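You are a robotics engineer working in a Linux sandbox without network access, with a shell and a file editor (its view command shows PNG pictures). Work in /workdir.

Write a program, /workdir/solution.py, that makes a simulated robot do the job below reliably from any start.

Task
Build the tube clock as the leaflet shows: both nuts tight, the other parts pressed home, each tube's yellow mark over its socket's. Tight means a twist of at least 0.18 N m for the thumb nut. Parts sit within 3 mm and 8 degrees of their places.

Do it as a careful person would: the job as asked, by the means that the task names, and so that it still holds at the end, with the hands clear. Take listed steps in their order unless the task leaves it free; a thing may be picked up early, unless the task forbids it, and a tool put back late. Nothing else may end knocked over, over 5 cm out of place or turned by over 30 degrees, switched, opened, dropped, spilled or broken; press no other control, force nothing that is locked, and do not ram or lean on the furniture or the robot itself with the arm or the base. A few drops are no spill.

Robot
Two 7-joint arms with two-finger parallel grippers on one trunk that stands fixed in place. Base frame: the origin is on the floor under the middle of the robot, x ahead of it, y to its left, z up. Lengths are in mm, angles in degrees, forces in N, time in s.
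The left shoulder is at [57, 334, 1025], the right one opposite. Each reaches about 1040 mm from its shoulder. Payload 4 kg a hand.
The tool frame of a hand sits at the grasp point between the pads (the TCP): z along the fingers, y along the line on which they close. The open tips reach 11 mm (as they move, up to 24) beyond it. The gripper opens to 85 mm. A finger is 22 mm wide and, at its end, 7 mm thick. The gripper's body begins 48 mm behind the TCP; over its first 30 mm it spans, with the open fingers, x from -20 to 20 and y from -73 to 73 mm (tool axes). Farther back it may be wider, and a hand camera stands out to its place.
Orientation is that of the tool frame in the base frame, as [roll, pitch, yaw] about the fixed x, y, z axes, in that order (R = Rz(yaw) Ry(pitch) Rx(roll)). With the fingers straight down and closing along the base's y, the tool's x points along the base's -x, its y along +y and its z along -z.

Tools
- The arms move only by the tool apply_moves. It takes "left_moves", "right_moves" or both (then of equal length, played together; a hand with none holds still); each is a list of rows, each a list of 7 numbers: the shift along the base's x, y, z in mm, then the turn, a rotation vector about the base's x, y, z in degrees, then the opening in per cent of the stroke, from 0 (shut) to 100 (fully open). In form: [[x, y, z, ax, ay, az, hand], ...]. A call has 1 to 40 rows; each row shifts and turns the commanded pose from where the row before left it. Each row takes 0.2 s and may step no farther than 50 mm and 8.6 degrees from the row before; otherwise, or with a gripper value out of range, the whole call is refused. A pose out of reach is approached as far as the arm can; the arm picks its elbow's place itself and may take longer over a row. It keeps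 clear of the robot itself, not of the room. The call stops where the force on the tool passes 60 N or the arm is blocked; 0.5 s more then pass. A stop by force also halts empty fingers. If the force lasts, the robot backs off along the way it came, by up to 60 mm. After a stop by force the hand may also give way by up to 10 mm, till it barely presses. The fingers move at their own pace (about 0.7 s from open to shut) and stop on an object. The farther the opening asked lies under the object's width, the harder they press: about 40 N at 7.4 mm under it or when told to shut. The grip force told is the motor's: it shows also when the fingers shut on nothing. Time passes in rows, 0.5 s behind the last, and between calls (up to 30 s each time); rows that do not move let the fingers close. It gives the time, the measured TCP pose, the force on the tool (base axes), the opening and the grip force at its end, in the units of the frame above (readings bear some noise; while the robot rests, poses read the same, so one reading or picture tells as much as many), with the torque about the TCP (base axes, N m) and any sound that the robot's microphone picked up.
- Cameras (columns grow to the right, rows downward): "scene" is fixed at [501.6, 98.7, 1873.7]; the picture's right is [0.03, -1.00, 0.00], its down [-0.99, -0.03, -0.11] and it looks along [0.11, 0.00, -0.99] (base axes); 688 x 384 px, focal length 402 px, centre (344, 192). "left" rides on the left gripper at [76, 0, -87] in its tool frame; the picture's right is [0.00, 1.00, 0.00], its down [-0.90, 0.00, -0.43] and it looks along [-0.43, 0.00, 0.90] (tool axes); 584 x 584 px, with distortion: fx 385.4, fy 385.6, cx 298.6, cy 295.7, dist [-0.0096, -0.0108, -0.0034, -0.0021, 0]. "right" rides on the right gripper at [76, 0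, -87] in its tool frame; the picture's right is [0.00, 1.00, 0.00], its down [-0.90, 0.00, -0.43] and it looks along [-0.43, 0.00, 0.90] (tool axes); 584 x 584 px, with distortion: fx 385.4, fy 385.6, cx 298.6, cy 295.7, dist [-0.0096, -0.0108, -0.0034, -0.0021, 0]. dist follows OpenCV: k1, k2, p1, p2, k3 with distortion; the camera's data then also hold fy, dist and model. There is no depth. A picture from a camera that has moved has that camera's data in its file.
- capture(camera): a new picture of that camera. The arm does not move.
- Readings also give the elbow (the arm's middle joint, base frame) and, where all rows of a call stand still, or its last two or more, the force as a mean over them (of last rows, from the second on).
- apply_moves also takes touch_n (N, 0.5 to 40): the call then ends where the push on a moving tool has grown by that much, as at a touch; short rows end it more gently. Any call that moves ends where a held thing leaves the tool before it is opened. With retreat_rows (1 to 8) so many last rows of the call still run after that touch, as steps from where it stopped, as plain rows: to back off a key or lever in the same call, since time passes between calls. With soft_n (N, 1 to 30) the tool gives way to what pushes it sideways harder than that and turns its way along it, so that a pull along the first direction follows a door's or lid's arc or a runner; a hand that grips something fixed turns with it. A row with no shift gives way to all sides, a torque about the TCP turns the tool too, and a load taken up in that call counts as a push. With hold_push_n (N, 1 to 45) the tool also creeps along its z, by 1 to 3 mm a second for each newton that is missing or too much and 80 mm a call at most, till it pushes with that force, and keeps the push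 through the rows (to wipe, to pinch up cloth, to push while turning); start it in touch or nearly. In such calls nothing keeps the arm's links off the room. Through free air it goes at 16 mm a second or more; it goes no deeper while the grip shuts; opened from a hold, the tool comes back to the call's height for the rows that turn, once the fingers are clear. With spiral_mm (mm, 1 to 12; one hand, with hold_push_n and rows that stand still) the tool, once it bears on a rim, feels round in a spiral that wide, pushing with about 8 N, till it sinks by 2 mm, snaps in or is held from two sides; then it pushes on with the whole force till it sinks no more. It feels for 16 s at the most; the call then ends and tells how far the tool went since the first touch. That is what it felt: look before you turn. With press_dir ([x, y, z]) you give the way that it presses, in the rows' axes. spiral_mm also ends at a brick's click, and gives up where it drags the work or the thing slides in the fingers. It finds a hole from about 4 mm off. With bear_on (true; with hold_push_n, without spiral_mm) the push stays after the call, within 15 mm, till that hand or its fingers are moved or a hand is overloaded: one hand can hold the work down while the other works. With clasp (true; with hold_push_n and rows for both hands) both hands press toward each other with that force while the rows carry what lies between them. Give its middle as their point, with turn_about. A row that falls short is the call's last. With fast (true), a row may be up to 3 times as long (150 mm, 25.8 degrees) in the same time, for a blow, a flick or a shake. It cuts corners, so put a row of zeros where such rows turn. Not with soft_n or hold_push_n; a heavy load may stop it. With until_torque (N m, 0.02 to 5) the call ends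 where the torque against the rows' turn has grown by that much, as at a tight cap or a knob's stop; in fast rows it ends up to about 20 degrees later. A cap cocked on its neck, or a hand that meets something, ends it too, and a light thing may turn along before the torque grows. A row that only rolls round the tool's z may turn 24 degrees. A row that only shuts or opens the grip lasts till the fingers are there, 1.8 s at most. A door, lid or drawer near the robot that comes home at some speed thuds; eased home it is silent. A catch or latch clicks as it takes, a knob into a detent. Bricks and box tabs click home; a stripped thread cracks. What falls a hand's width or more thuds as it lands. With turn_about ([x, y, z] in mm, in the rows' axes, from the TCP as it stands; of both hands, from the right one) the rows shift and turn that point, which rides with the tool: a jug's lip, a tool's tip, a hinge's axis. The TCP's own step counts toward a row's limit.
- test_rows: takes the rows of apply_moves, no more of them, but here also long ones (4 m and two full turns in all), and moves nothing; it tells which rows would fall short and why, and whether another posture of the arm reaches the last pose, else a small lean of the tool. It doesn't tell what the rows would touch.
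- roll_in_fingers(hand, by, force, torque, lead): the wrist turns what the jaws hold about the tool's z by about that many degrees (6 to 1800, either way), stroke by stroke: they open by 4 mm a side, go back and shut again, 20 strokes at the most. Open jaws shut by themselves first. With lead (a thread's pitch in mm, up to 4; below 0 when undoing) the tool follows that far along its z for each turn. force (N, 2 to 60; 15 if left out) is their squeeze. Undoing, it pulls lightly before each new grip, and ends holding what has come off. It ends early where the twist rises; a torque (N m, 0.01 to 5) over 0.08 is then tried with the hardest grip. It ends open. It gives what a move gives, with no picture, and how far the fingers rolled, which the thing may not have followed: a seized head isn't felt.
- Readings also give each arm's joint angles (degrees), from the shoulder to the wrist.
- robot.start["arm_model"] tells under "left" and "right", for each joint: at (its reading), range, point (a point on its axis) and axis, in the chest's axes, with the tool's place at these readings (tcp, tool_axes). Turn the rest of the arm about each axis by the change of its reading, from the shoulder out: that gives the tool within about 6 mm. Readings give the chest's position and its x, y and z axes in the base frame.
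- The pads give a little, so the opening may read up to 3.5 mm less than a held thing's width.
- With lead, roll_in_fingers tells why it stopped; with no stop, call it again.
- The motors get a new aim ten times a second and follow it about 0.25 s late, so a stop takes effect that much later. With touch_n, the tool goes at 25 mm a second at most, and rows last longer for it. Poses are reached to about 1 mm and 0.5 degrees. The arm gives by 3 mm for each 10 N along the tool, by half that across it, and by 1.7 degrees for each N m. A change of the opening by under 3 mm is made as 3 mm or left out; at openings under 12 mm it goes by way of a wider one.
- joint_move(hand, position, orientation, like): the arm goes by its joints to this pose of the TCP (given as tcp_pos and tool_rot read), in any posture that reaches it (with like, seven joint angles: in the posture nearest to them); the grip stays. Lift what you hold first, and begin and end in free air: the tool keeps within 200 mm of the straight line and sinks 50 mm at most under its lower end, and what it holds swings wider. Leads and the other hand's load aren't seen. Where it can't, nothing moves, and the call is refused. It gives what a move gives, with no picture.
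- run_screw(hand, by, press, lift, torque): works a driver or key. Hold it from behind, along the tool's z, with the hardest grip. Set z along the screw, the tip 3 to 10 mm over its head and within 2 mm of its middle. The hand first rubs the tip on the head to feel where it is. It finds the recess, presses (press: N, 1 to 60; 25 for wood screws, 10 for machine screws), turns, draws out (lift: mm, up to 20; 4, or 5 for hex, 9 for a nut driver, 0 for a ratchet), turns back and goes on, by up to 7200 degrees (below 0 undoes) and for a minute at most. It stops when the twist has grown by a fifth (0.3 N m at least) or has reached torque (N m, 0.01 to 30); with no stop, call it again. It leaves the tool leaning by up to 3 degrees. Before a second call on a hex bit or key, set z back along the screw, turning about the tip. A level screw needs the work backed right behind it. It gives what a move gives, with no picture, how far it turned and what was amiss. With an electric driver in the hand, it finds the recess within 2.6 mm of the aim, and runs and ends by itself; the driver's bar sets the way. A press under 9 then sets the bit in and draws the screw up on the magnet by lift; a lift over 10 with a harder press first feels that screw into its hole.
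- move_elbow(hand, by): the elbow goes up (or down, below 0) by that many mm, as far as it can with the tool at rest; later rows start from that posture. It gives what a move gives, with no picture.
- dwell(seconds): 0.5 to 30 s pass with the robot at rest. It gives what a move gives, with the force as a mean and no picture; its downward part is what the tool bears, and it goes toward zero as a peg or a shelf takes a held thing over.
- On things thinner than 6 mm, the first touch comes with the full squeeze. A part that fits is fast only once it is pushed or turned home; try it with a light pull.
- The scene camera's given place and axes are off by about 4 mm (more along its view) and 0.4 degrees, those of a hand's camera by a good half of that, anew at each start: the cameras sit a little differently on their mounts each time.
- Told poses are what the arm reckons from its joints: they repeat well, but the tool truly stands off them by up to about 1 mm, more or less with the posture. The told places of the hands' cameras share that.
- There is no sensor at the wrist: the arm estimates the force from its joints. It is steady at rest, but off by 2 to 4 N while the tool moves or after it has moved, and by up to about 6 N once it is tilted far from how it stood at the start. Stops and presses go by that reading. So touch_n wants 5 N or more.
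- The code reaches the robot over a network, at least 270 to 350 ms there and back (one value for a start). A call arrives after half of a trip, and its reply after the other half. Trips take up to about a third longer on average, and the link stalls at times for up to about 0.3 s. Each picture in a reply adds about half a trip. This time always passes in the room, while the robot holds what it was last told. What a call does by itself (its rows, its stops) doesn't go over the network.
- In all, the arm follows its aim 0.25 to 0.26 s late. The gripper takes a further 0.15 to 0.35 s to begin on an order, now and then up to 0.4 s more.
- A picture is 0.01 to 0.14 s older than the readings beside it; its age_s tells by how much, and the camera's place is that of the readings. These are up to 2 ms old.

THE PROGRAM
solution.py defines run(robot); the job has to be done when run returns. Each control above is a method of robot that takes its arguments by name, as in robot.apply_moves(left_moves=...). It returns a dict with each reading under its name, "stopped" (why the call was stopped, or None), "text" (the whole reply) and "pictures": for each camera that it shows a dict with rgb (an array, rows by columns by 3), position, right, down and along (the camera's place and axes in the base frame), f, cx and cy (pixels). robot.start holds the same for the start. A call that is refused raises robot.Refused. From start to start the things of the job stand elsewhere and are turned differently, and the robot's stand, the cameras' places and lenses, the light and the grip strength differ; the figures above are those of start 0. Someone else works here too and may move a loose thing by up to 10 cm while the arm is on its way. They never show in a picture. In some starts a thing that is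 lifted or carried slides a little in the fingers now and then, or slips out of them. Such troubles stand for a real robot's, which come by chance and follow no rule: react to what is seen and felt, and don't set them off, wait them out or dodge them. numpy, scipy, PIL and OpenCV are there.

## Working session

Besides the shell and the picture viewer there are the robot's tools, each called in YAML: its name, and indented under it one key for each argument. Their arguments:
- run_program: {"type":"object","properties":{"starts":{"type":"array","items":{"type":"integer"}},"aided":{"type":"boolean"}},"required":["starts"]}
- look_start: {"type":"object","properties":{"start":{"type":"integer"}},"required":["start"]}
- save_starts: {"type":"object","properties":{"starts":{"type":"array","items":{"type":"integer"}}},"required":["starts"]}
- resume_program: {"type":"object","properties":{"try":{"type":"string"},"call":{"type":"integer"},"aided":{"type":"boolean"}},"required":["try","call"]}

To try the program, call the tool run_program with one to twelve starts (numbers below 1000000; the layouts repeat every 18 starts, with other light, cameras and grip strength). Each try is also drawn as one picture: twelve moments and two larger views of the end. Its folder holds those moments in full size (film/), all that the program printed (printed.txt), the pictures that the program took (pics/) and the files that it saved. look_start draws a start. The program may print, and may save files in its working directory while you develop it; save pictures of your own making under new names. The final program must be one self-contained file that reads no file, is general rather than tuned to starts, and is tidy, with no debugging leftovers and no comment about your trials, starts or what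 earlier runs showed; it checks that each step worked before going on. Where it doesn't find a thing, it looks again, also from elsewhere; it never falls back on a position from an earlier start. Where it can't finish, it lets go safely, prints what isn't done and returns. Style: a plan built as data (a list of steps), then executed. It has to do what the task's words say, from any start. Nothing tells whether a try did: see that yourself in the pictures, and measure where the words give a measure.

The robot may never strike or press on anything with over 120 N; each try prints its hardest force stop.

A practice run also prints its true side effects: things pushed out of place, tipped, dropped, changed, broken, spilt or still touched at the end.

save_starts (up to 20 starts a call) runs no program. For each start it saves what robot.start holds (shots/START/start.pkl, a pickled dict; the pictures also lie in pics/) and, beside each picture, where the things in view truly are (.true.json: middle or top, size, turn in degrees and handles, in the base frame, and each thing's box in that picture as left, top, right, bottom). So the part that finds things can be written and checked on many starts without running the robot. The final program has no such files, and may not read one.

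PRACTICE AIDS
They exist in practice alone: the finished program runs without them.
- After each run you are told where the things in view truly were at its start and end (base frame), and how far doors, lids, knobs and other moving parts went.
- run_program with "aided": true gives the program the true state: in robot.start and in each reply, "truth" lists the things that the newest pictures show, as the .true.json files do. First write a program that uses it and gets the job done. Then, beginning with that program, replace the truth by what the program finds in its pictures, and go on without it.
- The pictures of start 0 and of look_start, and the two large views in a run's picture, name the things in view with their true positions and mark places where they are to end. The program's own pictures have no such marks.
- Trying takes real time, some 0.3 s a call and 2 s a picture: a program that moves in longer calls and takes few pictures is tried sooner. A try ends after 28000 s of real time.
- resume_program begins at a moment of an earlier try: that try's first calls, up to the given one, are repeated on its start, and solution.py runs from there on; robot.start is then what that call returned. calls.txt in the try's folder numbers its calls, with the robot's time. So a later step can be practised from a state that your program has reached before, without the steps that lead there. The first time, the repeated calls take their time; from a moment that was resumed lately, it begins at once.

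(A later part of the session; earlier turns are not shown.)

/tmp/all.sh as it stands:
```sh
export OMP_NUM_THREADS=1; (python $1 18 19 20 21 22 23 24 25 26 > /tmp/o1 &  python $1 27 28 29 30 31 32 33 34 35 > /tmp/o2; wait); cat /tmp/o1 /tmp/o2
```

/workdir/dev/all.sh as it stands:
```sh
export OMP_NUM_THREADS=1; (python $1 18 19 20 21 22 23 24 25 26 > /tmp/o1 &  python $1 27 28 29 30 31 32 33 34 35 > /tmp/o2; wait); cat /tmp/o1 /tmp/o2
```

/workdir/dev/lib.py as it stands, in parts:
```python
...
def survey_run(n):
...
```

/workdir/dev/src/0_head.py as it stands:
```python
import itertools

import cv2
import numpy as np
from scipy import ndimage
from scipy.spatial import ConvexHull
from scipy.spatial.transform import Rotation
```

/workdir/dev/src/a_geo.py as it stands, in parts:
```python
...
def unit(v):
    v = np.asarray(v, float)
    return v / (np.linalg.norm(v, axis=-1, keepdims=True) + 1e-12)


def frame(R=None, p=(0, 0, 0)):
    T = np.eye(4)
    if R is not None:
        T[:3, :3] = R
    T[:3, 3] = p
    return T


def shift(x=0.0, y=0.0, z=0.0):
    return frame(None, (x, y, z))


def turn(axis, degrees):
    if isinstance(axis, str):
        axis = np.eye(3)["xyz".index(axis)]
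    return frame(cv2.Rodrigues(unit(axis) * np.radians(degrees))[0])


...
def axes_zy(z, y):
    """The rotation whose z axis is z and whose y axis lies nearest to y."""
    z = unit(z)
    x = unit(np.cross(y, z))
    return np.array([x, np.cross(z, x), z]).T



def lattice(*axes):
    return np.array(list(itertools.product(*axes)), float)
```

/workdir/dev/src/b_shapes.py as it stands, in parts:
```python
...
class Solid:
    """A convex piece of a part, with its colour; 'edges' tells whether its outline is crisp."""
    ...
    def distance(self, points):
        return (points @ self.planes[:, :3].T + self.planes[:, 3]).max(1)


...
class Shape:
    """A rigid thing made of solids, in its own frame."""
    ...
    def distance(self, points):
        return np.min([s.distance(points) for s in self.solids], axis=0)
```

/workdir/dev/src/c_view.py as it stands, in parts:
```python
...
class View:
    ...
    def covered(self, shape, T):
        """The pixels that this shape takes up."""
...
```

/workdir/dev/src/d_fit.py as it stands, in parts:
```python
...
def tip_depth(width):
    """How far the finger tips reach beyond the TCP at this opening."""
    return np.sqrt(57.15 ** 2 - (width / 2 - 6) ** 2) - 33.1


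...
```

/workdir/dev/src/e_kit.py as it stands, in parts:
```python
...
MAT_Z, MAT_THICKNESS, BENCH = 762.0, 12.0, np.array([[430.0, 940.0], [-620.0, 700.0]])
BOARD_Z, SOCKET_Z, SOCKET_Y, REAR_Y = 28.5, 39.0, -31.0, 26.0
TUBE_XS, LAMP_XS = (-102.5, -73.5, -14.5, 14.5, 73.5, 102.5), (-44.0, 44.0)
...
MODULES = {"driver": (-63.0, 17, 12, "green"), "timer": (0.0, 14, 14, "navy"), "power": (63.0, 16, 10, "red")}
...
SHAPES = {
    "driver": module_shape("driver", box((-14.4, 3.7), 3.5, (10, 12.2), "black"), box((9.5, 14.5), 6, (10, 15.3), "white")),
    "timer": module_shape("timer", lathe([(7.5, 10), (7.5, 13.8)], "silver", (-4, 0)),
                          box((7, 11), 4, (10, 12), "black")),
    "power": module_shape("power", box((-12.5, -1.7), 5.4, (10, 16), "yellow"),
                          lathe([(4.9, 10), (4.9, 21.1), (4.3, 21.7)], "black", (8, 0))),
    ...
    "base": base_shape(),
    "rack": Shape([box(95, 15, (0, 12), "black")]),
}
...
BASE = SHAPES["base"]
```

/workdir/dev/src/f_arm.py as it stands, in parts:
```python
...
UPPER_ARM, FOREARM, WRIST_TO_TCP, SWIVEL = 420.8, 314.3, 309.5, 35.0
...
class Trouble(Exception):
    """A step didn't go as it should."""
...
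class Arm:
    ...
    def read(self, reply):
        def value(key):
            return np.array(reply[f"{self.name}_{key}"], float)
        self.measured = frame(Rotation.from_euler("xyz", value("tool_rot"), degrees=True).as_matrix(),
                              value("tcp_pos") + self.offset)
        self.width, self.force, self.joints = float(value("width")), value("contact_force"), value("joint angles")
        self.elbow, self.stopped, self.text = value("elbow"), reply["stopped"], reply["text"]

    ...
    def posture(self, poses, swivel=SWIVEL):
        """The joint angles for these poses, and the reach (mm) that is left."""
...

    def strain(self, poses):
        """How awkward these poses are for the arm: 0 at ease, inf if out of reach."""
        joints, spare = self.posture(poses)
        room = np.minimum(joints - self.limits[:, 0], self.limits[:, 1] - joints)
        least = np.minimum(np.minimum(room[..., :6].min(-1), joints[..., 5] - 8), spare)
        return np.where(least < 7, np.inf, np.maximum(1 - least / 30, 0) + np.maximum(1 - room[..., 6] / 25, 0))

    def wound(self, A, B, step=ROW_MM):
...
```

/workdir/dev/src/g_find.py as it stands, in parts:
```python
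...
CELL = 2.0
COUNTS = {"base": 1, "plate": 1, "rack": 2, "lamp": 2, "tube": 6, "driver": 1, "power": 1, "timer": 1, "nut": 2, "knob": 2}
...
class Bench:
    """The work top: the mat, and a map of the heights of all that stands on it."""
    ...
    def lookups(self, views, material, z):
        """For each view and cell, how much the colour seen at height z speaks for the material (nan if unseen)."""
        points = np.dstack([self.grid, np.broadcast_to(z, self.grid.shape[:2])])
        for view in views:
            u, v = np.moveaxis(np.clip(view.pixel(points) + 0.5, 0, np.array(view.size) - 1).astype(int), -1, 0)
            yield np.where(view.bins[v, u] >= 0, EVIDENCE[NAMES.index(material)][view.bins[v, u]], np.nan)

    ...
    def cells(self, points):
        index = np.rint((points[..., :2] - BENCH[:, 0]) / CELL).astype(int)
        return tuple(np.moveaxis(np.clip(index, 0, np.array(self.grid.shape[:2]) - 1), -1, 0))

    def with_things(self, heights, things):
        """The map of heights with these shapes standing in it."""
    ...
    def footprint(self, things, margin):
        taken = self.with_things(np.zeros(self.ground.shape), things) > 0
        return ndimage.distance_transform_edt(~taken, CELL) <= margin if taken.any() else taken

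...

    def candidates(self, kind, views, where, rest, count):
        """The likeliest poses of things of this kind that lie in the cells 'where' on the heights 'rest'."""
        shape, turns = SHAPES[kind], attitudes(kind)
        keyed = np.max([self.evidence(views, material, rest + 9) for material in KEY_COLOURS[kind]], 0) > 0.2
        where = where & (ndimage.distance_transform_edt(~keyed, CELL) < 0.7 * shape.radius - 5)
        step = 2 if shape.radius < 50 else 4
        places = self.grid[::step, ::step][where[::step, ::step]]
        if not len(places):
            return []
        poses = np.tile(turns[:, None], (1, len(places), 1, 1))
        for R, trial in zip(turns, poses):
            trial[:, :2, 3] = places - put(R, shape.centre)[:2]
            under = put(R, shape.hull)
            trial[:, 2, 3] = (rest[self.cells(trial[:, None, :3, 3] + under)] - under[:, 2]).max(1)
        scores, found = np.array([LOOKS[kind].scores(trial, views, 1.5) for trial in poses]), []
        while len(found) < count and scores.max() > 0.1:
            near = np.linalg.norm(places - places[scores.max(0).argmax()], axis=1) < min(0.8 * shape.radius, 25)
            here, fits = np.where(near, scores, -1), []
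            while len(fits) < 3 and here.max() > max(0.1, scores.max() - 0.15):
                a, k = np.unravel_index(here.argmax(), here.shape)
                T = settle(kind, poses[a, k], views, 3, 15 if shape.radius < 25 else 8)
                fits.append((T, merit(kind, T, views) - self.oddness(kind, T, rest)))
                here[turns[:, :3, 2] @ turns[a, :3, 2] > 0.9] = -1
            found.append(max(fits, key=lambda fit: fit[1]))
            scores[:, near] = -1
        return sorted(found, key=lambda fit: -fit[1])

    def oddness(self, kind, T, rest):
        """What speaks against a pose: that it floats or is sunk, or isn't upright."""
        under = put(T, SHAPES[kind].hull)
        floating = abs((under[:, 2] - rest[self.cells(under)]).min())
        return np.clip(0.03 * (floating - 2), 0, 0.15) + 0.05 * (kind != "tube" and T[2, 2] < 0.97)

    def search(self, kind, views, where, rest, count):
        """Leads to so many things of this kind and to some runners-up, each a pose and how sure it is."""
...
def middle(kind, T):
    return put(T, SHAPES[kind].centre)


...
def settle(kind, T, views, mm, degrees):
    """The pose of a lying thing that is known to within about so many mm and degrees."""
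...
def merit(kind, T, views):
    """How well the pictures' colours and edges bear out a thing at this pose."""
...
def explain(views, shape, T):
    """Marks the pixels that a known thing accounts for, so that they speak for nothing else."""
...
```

View /workdir/runs/008_start0/film.png

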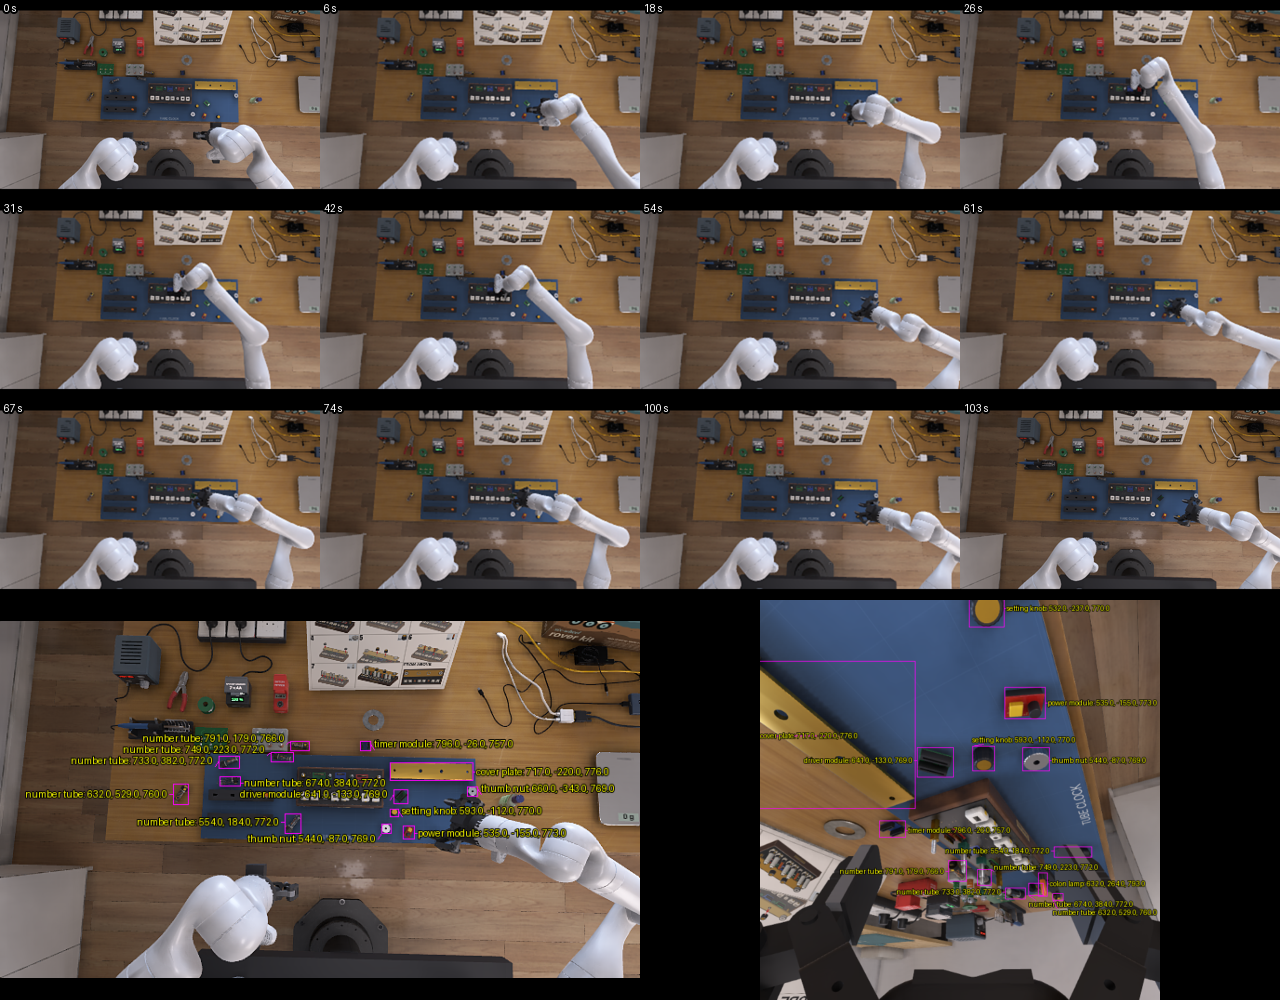

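```bash
cd /workdir && sed -i 's/box(95, 15, (0, 12), "black")/box(95.8, 15.3, (0, 13), "black")/' dev/src/e_kit.py
cat > dev/src/h_plan.py <<'E'
# ---------------------------------------------------------------- room for the hand

GAPE, RELEASE = 16.0, 7.0


def hand_boxes(width):
    """The middles and half sizes of boxes that enclose the hand at this opening; the first six are the fingers."""
    tip, y = tip_depth(width), width / 2
    one_side = np.array([[(-11, y, tip - 38), (11, y + 7, tip)], [(-6.5, y + 7, tip - 45), (6.5, y + 14, tip - 5)],
                         [(-14, y + 1, tip - 56), (14, y + 15, tip - 38)], [(-20, 0, -90), (20, y + 33, tip - 48)],
                         [(-14, 0, -100), (14, y / 2 + 52, tip - 56)]])
    rest = [[(-38, -45, -150), (38, 45, -72)], [(30, -48, -135), (100, 48, -72)], [(-48, -48, -350), (48, 48, -150)]]
    boxes = np.vstack([np.stack([one_side, one_side * (1, -1, 1)], 1).reshape(-1, 2, 3), rest])
    return boxes.mean(1), np.abs(boxes[:, 1] - boxes[:, 0]) / 2


def skin(middle, half, spacing):
    """Points all over a box."""
    points = lattice(*(np.linspace(-1, 1, int(np.ceil(2 * h / spacing)) + 1) for h in half))
    return middle + half * points[np.abs(points).max(1) == 1]


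@functools.lru_cache(None)
def hand_points(width):
    """Points on the fingers, and on the rest of the hand."""
    boxes = list(zip(*hand_boxes(width)))
    return np.vstack([skin(*b, 4.5) for b in boxes[:6]]), np.vstack([skin(*b, 14) for b in boxes[6:]])


def hands_apart(first, first_width, seconds, second_width):
    """The least gap between a hand at one pose and a hand at each of several others."""
    (a, half_a), (b, half_b) = hand_boxes(first_width), hand_boxes(second_width)
    relative = inv(first) @ seconds
    R = relative[:, :3, :3]
    way = (b @ R.transpose(0, 2, 1) + relative[:, None, :3, 3])[:, None] - a[:, None]
    along_a = np.abs(way) - half_a[:, None] - (half_b @ np.abs(R).transpose(0, 2, 1))[:, None]
    along_b = np.abs(way @ R[:, None]) - half_b - (half_a @ np.abs(R))[:, :, None]
    gaps = np.maximum(along_a.max(-1), along_b.max(-1))
    gaps[:, 6:] -= 4
    gaps[:, :, 6:] -= 4
    return gaps.min((1, 2))


class Room:
    """The free space over the bench, from the heights of the known things and the likely heights of the rest."""

    def __init__(self, bench, known, clutter):
        self.bench, self.maps, self.widened = bench, {"known": known, "all": np.maximum(known, clutter)}, {}

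    def headroom(self, poses, points, margin, which="all"):
        """For each pose, how far its points stay above all that lies within the margin of them."""
        if (margin, which) not in self.widened:
            disc = np.hypot(*np.mgrid[-15:16, -15:16]) * CELL <= margin
            self.widened[margin, which] = cv2.dilate(self.maps[which].astype(np.float32), disc.astype(np.uint8))
        placed = points @ poses[:, :3, :3].transpose(0, 2, 1) + poses[:, None, :3, 3]
        return (placed[..., 2] - self.widened[margin, which][self.bench.cells(placed)]).min(1)

    def crowding(self, poses, shut, opened):
        """What speaks against a hand that opens and shuts at these poses: 0 with ample room, inf if it would hit."""
        (fingers, body), tips = hand_points(round(opened)), hand_points(round(shut))[0]
        fingers = np.vstack([fingers, tips[tips[:, 2] > 5]])
        cost = np.zeros(len(poses))
        for which, points, margin, height, price in (
                ("known", fingers, 0, 0.8, np.inf), ("known", body, 7, 4, np.inf), ("known", fingers, 2, 0.8, 3),
                ("all", fingers, 2, 0.8, 4), ("all", body, 7, 4, 4), ("all", fingers, 4.5, 0.8, 0.8),
                ("all", fingers, 9, 0.8, 0.3), ("all", body, 16, 12, 0.6)):
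            left = np.flatnonzero(np.isfinite(cost))
            cost[left[self.headroom(poses[left], points, margin, which) < height]] += price
        return cost


# ---------------------------------------------------------------- ways to hold a part

ROUND, STANDING = ("nut", "knob", "lamp"), (*MODULES, "nut", "knob")
ALL_ROUND = range(0, 360, 15)


def grips(kind):
    """Where pads can hold a kind: turns about its z, width, half length and z span of the faces, aims and bites."""
    if kind in MODULES:
        _, length, width, _ = MODULES[kind]
        return [(turns, 2 * across, along, (0, 10), [5], np.arange(-2.5, 8))
                for turns, across, along in (((0, 180), width, length), ((90, 270), length, width))]
    return {"plate": [((0, 180), 48, 30, (0, 4), [2], (4, 6, 8, 10))],
            "nut": [(ALL_ROUND, 25.6, 0, (5, 15), [10], (0, 2, 4, 6, 7.5))],
            "knob": [(ALL_ROUND, 21, 0, (0, 15.5), [8], (-1.5, 0.5, 2.5, 4, 5.5, 8))],
            "lamp": [(ALL_ROUND, 11.2, 0, (8, 50), [24, 32, 40], (3.5, 10))],
            "tube": [(ALL_ROUND, 20.2, 0, (8, 19), [13.5, 18], (5, 8)),
                     (ALL_ROUND, 18, 0, (19, 59), [34, 41, 48], (5, 8, 12))]}[kind]


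def grip_flaw(kind, tool, width, half, span):
    """What speaks against a hold whose pads close along the part's y: little of the faces held, or off centre."""
    def on_pad(xs, zs):
        faces = lattice(xs, [0], zs)
        x, _, z = put(inv(tool), faces).T
        return faces, np.minimum(11 - np.abs(x), 18.75 - np.abs(z - tip_depth(width) + 18.75))
    if kind == "tube" and span[0] > 8 and on_pad([0], np.arange(8, 19.1))[1].max() > -2.5:
        return np.inf
    faces, inside = on_pad(np.arange(-half, half + 0.1), np.arange(span[0] + 0.5, span[1]))
    held = np.clip(inside / (2 if half else 5), 0, 1)
    enough = held.sum() / (np.diff(span)[0] * 15 if half else min(0.75 * np.diff(span)[0], 18))
    if enough < 0.3:
        return np.inf
    return 3 * max(1 - enough, 0) + 0.12 * abs(held @ faces[:, 0] / held.sum())


class Holds:
    """The ways to hold a kind of part: the tool's poses in its frame, with the widths and what speaks against them."""

    def __init__(self, kind):
        hull, table, family = Solid(SHAPES[kind].corners, "", False), [], 0
        for turns, width, half, span, aims, bites in grips(kind):
            fingers, body = hand_points(round(width))
            behind = np.vstack([fingers[fingers[:, 2] < tip_depth(width) - 40], body])
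            for lean, aim, bite in itertools.product(ALL_ROUND, aims, bites):
                tool = shift(z=aim) @ turn("y", 180 + lean) @ shift(z=bite - tip_depth(width))
                flaw, family = grip_flaw(kind, tool, width, half, span), family + 1
                if np.isfinite(flaw) and hull.distance(put(tool, behind)).min() > 2:
                    low = put(tool, np.vstack([*hand_points(round(width + GAPE)), fingers]))[:, 2].min()
                    table += [(turn("z", spin) @ tool, width, flaw, family, low) for spin in turns]
        self.tools, self.widths, self.flaws, self.families, self.lows = map(np.array, zip(*table))


HOLDS = functools.lru_cache(None)(Holds)


def tilt(poses):
    """How far the tool is from pointing straight down, in degrees."""
    return np.degrees(np.arccos(np.clip(-poses[..., 2, 2], -1, 1)))


def reach_cost(arm, room, poses, widths, gape, steepest):
    """What speaks against working at these poses with the fingers that much wider than the widths."""
    cost = np.where(tilt(poses) > steepest, np.inf, arm.strain(poses) + (tilt(poses) / 35) ** 2)
    for width in np.unique(widths):
        some = np.flatnonzero(np.isfinite(cost) & (widths == width))
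        cost[some] += room.crowding(poses[some], width, width + gape)
    return cost


def levelled(kind, T):
    """The pose of a round part, turned a little about its axis so that one of its holds closes level."""
    if kind not in (*ROUND, "tube") or abs(T[2, 2]) > 0.995:
        return T
    return T @ turn("z", (np.degrees(np.arctan2(T[2, 1], T[2, 0])) + 7.5) % 15 - 7.5)


def best(costs, count):
    order = np.argsort(costs)[:count]
    return order[np.isfinite(costs[order])]


class Route:
    """The cheapest way for a part to its seat: straight there, from hand to hand, or set down and taken anew."""

    HAND_OVER, SET_DOWN = 4.0, 4.5

    def __init__(self, arms, kind, goal, room):
        self.arms, self.kind, self.goal, self.room, self.holds = arms, kind, goal, room, HOLDS(kind)
        holds, self.seats = self.holds, {}
        for arm in arms:
            costs = self.seating(arm, goal @ holds.tools, holds.widths)
            if kind in ROUND:
                costs = np.array(ndimage.minimum(costs, holds.families, holds.families))
            self.seats[arm] = costs
        standing = self.standing(holds.tools, holds.lows - 0.8) + holds.flaws
        self.anew, self.next_arm, self.next_hold = min(
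            ((standing + self.seats[arm]).min() + self.SET_DOWN, k, (standing + self.seats[arm]).argmin())
            for k, arm in enumerate(arms))
        self.onward = {arm: np.minimum(self.seats[arm] + holds.flaws, standing + self.anew) for arm in arms}

    def other(self, arm):
        return self.arms[1 - self.arms.index(arm)]

    def seating(self, arm, poses, widths):
        cost = reach_cost(arm, self.room, poses, widths, RELEASE, 4 if self.kind == "nut" else 48)
        if self.kind == "tube":
            eyes = unit((poses[:, :3, :3] @ MOUNT[:3, 3] + poses[:, :3, 3] - self.goal[:3, 3]) @ self.goal[:3, :2])
            cost += 3 * np.clip(eyes[:, 1] + 0.55, 0, 0.7)
        return cost

    def standing(self, tools, lows):
        return np.where((lows > 0) & (tilt(tools) < 50) & (self.kind in STANDING), (tilt(tools) / 45) ** 2, np.inf)

    def seat_now(self, arm, tool, width):
        """The cost of seating the part from this hold, and its turn about its own z in the seat."""
        spins = np.array([turn("z", spin) for spin in (range(0, 360, 10) if self.kind in ROUND else [0])])
        costs = self.seating(arm, self.goal @ spins @ tool, np.full(len(spins), width))
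        return costs.min(), spins[costs.argmin()]

    def passing(self, tool, width, some):
        """What speaks against passing the part from this hold to each of some holds of the table."""
        tools, widths = self.holds.tools[some], self.holds.widths[some]
        apart = np.zeros(len(some))
        for other in np.unique(widths):
            apart[widths == other] = np.minimum(*(
                hands_apart(tool, width + a, tools[widths == other], other + b) for a, b in ((0, 0), (GAPE, GAPE))))
        facing = -tools[:, :3, 2] @ tool[:3, 2]
        cost = self.HAND_OVER + 0.3 * np.clip(8 - apart, 0, None) + 4 * np.clip(-facing, 0, None)
        return np.where((apart > 1.5) & (facing > -0.35), cost, np.inf)

    def hand_over(self, arm, tool, width, twice=False):
        """The cost from here on if the other hand takes the part, and the hold in which it does."""
        holds, onward = self.holds, self.onward[self.other(arm)]
        some = np.flatnonzero(holds.flaws < 0.6)[::7] if twice else best(onward, 400)
        costs = self.passing(tool, width, some) + (holds.flaws[some] if twice else onward[some])
        if twice:
            some, costs = some[best(costs, 60)], costs[best(costs, 60)]
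            costs += [self.hand_over(self.other(arm), holds.tools[k], holds.widths[k])[0] for k in some]
        return (costs.min(), some[costs.argmin()]) if len(some) else (np.inf, None)

    def next_move(self, arm, tool, width):
        """What to do with a part in this hold, and the detail of it."""
        low = put(tool, np.vstack(hand_points(round(width))))[:, 2].min()
        moves = [("seat", *self.seat_now(arm, tool, width)), ("pass", *self.hand_over(arm, tool, width)),
                 ("stand", self.standing(tool, low + 1) + self.anew, None)]
        if np.isinf([cost for _, cost, _ in moves]).all():
            moves = [("pass", *self.hand_over(arm, tool, width, True))]
        move, cost, detail = min(moves, key=lambda move: move[1])
        if np.isinf(cost):
            raise Trouble(f"there is no way to seat the {self.kind} from this hold")
        return move, detail

    def pick(self, T, room, favoured=None):
        """The cost, the arm and the hold for taking the part from the pose T. A favoured tool pose is kept if it can be."""
        holds, poses, found = self.holds, levelled(self.kind, T) @ self.holds.tools, (np.inf, None, None)
        extra = 6 * np.abs(poses[:, 2, 1]) * (self.kind in (*ROUND, "tube"))
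        if favoured is not None:
            extra += 0.5 * np.linalg.norm(poses[:, :3, :3] - favoured[:3, :3], axis=(1, 2))
        costs = {arm: reach_cost(arm, room, poses, holds.widths, GAPE, 62) + extra for arm in self.arms}
        for arm in self.arms:
            k = (costs[arm] + self.onward[arm]).argmin()
            found = min(found, (costs[arm][k] + self.onward[arm][k], arm, k), key=lambda way: way[0])
        for twice, count in ((False, 60), (True, 4)):
            for arm in self.arms:
                for k in best(costs[arm] + holds.flaws, count):
                    cost = costs[arm][k] + holds.flaws[k]
                    if cost + self.HAND_OVER * (1 + twice) < found[0]:
                        cost += self.hand_over(arm, holds.tools[k], holds.widths[k], twice)[0]
                        found = min(found, (cost, arm, k), key=lambda way: way[0])
        return found


def meeting(giver, taker, kind, tools, widths, room):
    """Where the part is to be as it passes between these two holds: low down, and easy for both arms."""
    across = unit(tools[0][:3, 2] - tools[1][:3, 2])
    square = frame(axes_zy((0, -giver.side, 0), UP) @ axes_zy(across, (0.37, 0.53, 0.76)).T) @ shift(*-SHAPES[kind].centre)
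    slants, places = lattice((-25, 0, 25), (-20, 0, 20), ALL_ROUND), lattice((570, 640), (-150, -50, 50), (870, 910, 960, 1020))
    turns = np.array([turn("z", a) @ turn("x", b) @ turn("y", c) @ square for a, b, c in slants])
    poses = (np.array([shift(*place) for place in places])[:, None] @ turns).reshape(-1, 4, 4)
    cost = np.add.outer(places[:, 2] / 150, np.abs(slants[:, :2]).sum(1) / 150).ravel()
    for arm, tool in zip((giver, taker), tools):
        cost += arm.strain(poses @ tool, 2) + arm.strain(poses @ tool @ shift(z=-60), 2)
        cost += np.abs(arm.posture(poses @ tool)[0][:, 6] - arm.joints[6]) / 900
    for k in best(cost, 2000):
        if all(room.headroom((poses[k] @ tool @ shift(z=back))[None], np.vstack(hand_points(round(width + GAPE))), 24)[0] > 20
               for tool, width in zip(tools, widths) for back in (0, -60)):
            return poses[k]
    raise Trouble("the hands can't meet")

E
sed -i 's/^import itertools/import functools\nimport itertools/' dev/src/0_head.py
python - <<'E'
import re
p='/workdir/dev/src/f_arm.py'; s=open(p).read()
s=s.replace('''    def strain(self, poses):
        """How awkward these poses are for the arm: 0 at ease, inf if out of reach."""''','''    def strain(self, poses, caution=1):
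        """How awkward these poses are for the arm: 0 at ease, inf if out of reach."""''')
s=s.replace('''        return np.where(least < 7, np.inf, np.maximum(1 - least / 30, 0) + np.maximum(1 - room[..., 6] / 25, 0))
''','''        strain = np.maximum(1 - least / (30 * caution), 0) + 2 * np.maximum(1 - room[..., 6] / (30 * caution), 0)
        return np.where(least < 7, np.inf, strain)

    def within_reach(self, T):
        """The pose, drawn towards the shoulder if it lies too far out."""
        way = self.shoulder - put(T, (0, 0, -WRIST_TO_TCP))
        return shift(*unit(way) * max(np.linalg.norm(way) + 7 - UPPER_ARM - FOREARM, 0)) @ T
''')
open(p,'w').write(s)
E
cat > /tmp/v.py <<'E'
exec(open('/workdir/dev/lib.py').read())
for k in ('driver','power','plate','nut','knob','lamp','tube'):
    t=time.time(); h=HOLDS(k); print(k,len(h.tools),round(time.time()-t,1),np.percentile(h.flaws,[0,25,50,75,100]))
E
python /tmp/v.py
```

```text
driver 1032 0.3 [0.   0.36 0.79 1.43 2.82]
power 1024 0.4 [0.   0.3  0.81 1.55 2.79]
plate 104 0.1 [0.   0.   0.02 0.25 1.  ]
nut 2448 0.1 [0.   0.   0.   1.21 2.03]
knob 2760 0.2 [0.   0.   0.42 1.16 2.01]
lamp 3384 0.3 [0.   0.   0.07 0.83 1.17]
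tube 5328 0.3 [0.   0.   0.   0.17 1.35]
```

```bash
cd /workdir && python - <<'E'
p='/workdir/dev/src/g_find.py'; s=open(p).read()
s=s.replace('''    def candidates(self, kind''','''    def clutter(self, views, things):
        """The likely heights of the things that aren't known: what is left when all lines of sight to the ground are cut away."""
        heights = np.where(sum(np.isfinite(seen) for seen in self.lookups(views, "ground", self.ground)), 0, 110.0)
        views = [copy.copy(view) for view in views]
        for view in views:
            known = np.any([view.covered(shape, T) for shape, T in things], 0)
            view.bins = np.where(cv2.dilate(known.astype(np.uint8), np.ones((7, 7))) > 0, -1, view.colours)
            view.bins[~view.free] = -1
        solid = self.on_table.copy()
        for rise in range(4, 110, 6):
            seen = np.array(list(self.lookups(views, "ground", self.ground + rise)))
            against = ndimage.uniform_filter(np.nan_to_num(seen, nan=-0.3), (1, 3, 3)).max(0)
            solid &= ndimage.binary_opening((against < 0.2) & np.isfinite(seen).any(0), iterations=2)
            heights[solid] = rise + 3
        return self.ground + heights * self.on_table

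    def around(self, point, radius):
        return (np.linalg.norm(self.grid - point[:2], axis=2) < radius) & self.on_table

    def candidates(self, kind''')
open(p,'w').write(s)
E
sed -i 's/^import functools/import collections\nimport copy\nimport functools/' dev/src/0_head.py
cat > dev/src/i_world.py <<'E'
# ---------------------------------------------------------------- what is known of the bench

class Thing:
    def __init__(self, kind, pose, sureness=1.0):
        self.kind, self.pose, self.sureness, self.shape = kind, pose, sureness, SHAPES[kind]


class World:
    """Where the base, the seated parts and the loose things are."""

    def __init__(self):
        self.bench, self.base, self.clutter = None, None, None
        self.loose, self.seated = [], {}

    def clock(self):
        """The base and the parts that sit in it, as shapes with their poses."""
        return [(BASE, self.base)] + [(SHAPES[step.kind], self.base @ shift(*step.place) @ spin)
                                      for step, spin in self.seated.items()]

    def things(self, but=None):
        return self.clock() + [(thing.shape, thing.pose) for thing in self.loose if thing is not but]

    def room(self, but=None):
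        return Room(self.bench, self.bench.with_things(self.bench.ground, self.things(but)), self.clutter)

    def rest(self, kind):
        """The heights that a thing of this kind may lie on."""
        return self.bench.ground + (PLATE_SUPPORT if kind == "plate" else 0)

    def take_stock(self, views, wanted):
        """Finds the base and so many loose things of each kind in pictures of the whole bench."""
        bench = self.bench = self.bench or Bench(views)
        near, self.loose = bench.footprint([(Shape([bench.mat]), np.eye(4))], 130) & bench.on_table, []
        for kind, count in wanted.items():
            occupied, bulky = bench.occupied(views), SHAPES[kind].radius > 50
            where = near & ndimage.binary_dilation(occupied, iterations=3)
            if not bulky:
                deep = ndimage.distance_transform_edt(ndimage.binary_closing(occupied), CELL) > 21
                where = near & (ndimage.distance_transform_edt(~deep, CELL) > 10)
            leads = bench.search(kind, views, where, self.rest(kind), count)[:count] if count else []
            if kind == "base" and not (leads and leads[0][1] > 0.5):
                raise Trouble("the clock's base isn't in view")
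            found = [Thing(kind, T, sureness) for T, sureness in leads if sureness > 0.45]
            if kind == "base":
                self.base = found.pop().pose
            self.loose += found
            for shape, T in self.clock() if kind == "base" else [(thing.shape, thing.pose) for thing in found]:
                explain(views, shape, T)
                if kind in ("base", "plate"):
                    near &= ~bench.footprint([(shape, T)], 2)
        self.clutter = bench.clutter(views, self.things())

    def locate(self, thing, views, radius):
        """Looks for a loose thing within the radius of where it was; tells how sure the find is."""
        kind, views = thing.kind, [copy.copy(view) for view in views]
        for view in views:
            view.bins = view.bins.copy()
        for shape, T in self.things(thing):
            explain(views, shape, T)
        T = settle(kind, thing.pose, views, 2.5, 8)
        fits = [(T, merit(kind, T, views) - self.bench.oddness(kind, T, self.rest(kind)) + 0.03)]
        where = self.bench.around(middle(kind, thing.pose), radius)
        fits += self.bench.candidates(kind, views, where, self.rest(kind), 1 if radius < 20 else 6)
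        others = [middle(kind, other.pose) for other in self.loose if other.kind == kind and other is not thing]
        fits = [fit for fit in fits if all(np.linalg.norm(middle(kind, fit[0]) - p) > 14 for p in others)] or fits
        T = max(fits, key=lambda fit: fit[1])[0]
        return T, merit(kind, T, views[-1:])

E
sed -i 's/^BOARD_Z, SOCKET_Z, SOCKET_Y, REAR_Y = 28.5, 39.0, -31.0, 26.0/BOARD_Z, SOCKET_Z, SOCKET_Y, REAR_Y, PLATE_SUPPORT = 28.5, 39.0, -31.0, 26.0, 12.0/' dev/src/e_kit.py
cat > dev/test_stock.py <<'E'
exec(open('/workdir/dev/lib.py').read())
for n in map(int,sys.argv[1:]):
    t0=time.time()
    arms,S,C,T=survey_run(n); vs=[a.view(p['pic']) for a,p in S]
    w=World(); w.take_stock(vs,COUNTS); t1=time.time()
    pickle.dump((w.bench.__dict__|{'mat':w.bench.mat.points},w.base,w.clutter,[(t.kind,t.pose,t.sureness) for t in w.loose]),open(f'/tmp/world{n}.pk','wb'))
    s='%d %ds '%(n,t1-t0)
    for t in w.loose:
        tr=np.array([q['centre'] for q in T if t.kind in q['name']] or [middle(t.kind,t.pose)])
        e=np.linalg.norm(tr-middle(t.kind,t.pose),axis=1).min()
        if e>4 or t.sureness<0.7: s+=' %s%.0f(%.0f)'%(t.kind,100*t.sureness,e)
    print(s,len(w.loose),flush=True)
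    r=w.room(); im=np.dstack([r.maps['known']-750,r.maps['known']-750,w.clutter-750])*3
    cv2.imwrite(f'/tmp/map{n}.png',np.clip(im[::-1,::-1],0,255).astype(np.uint8))
E
bash dev/all.sh dev/test_stock.py; python - <<'E'
import cv2,numpy as np
ims=[cv2.imread(f'/tmp/map{n}.png') for n in range(18,36)]
cv2.imwrite('/workdir/pics/a.png',np.vstack([np.hstack(ims[i:i+3]) for i in range(0,18,3)]))
E
```

```text
18 42s  18
19 37s  18
20 30s  18
21 29s  18
22 36s  tube89(4) 18
23 32s  tube73(5) 18
24 29s  timer94(5) nut72(5) 18
25 28s  18
26 28s  nut61(101) 18
27 41s  nut79(5) 18
28 32s  nut81(7) nut72(122) 18
29 35s  18
30 32s  18
31 29s  18
32 32s  tube65(1) 18
33 29s  18
34 30s  lamp69(1) tube69(3) 18
35 29s  18
```

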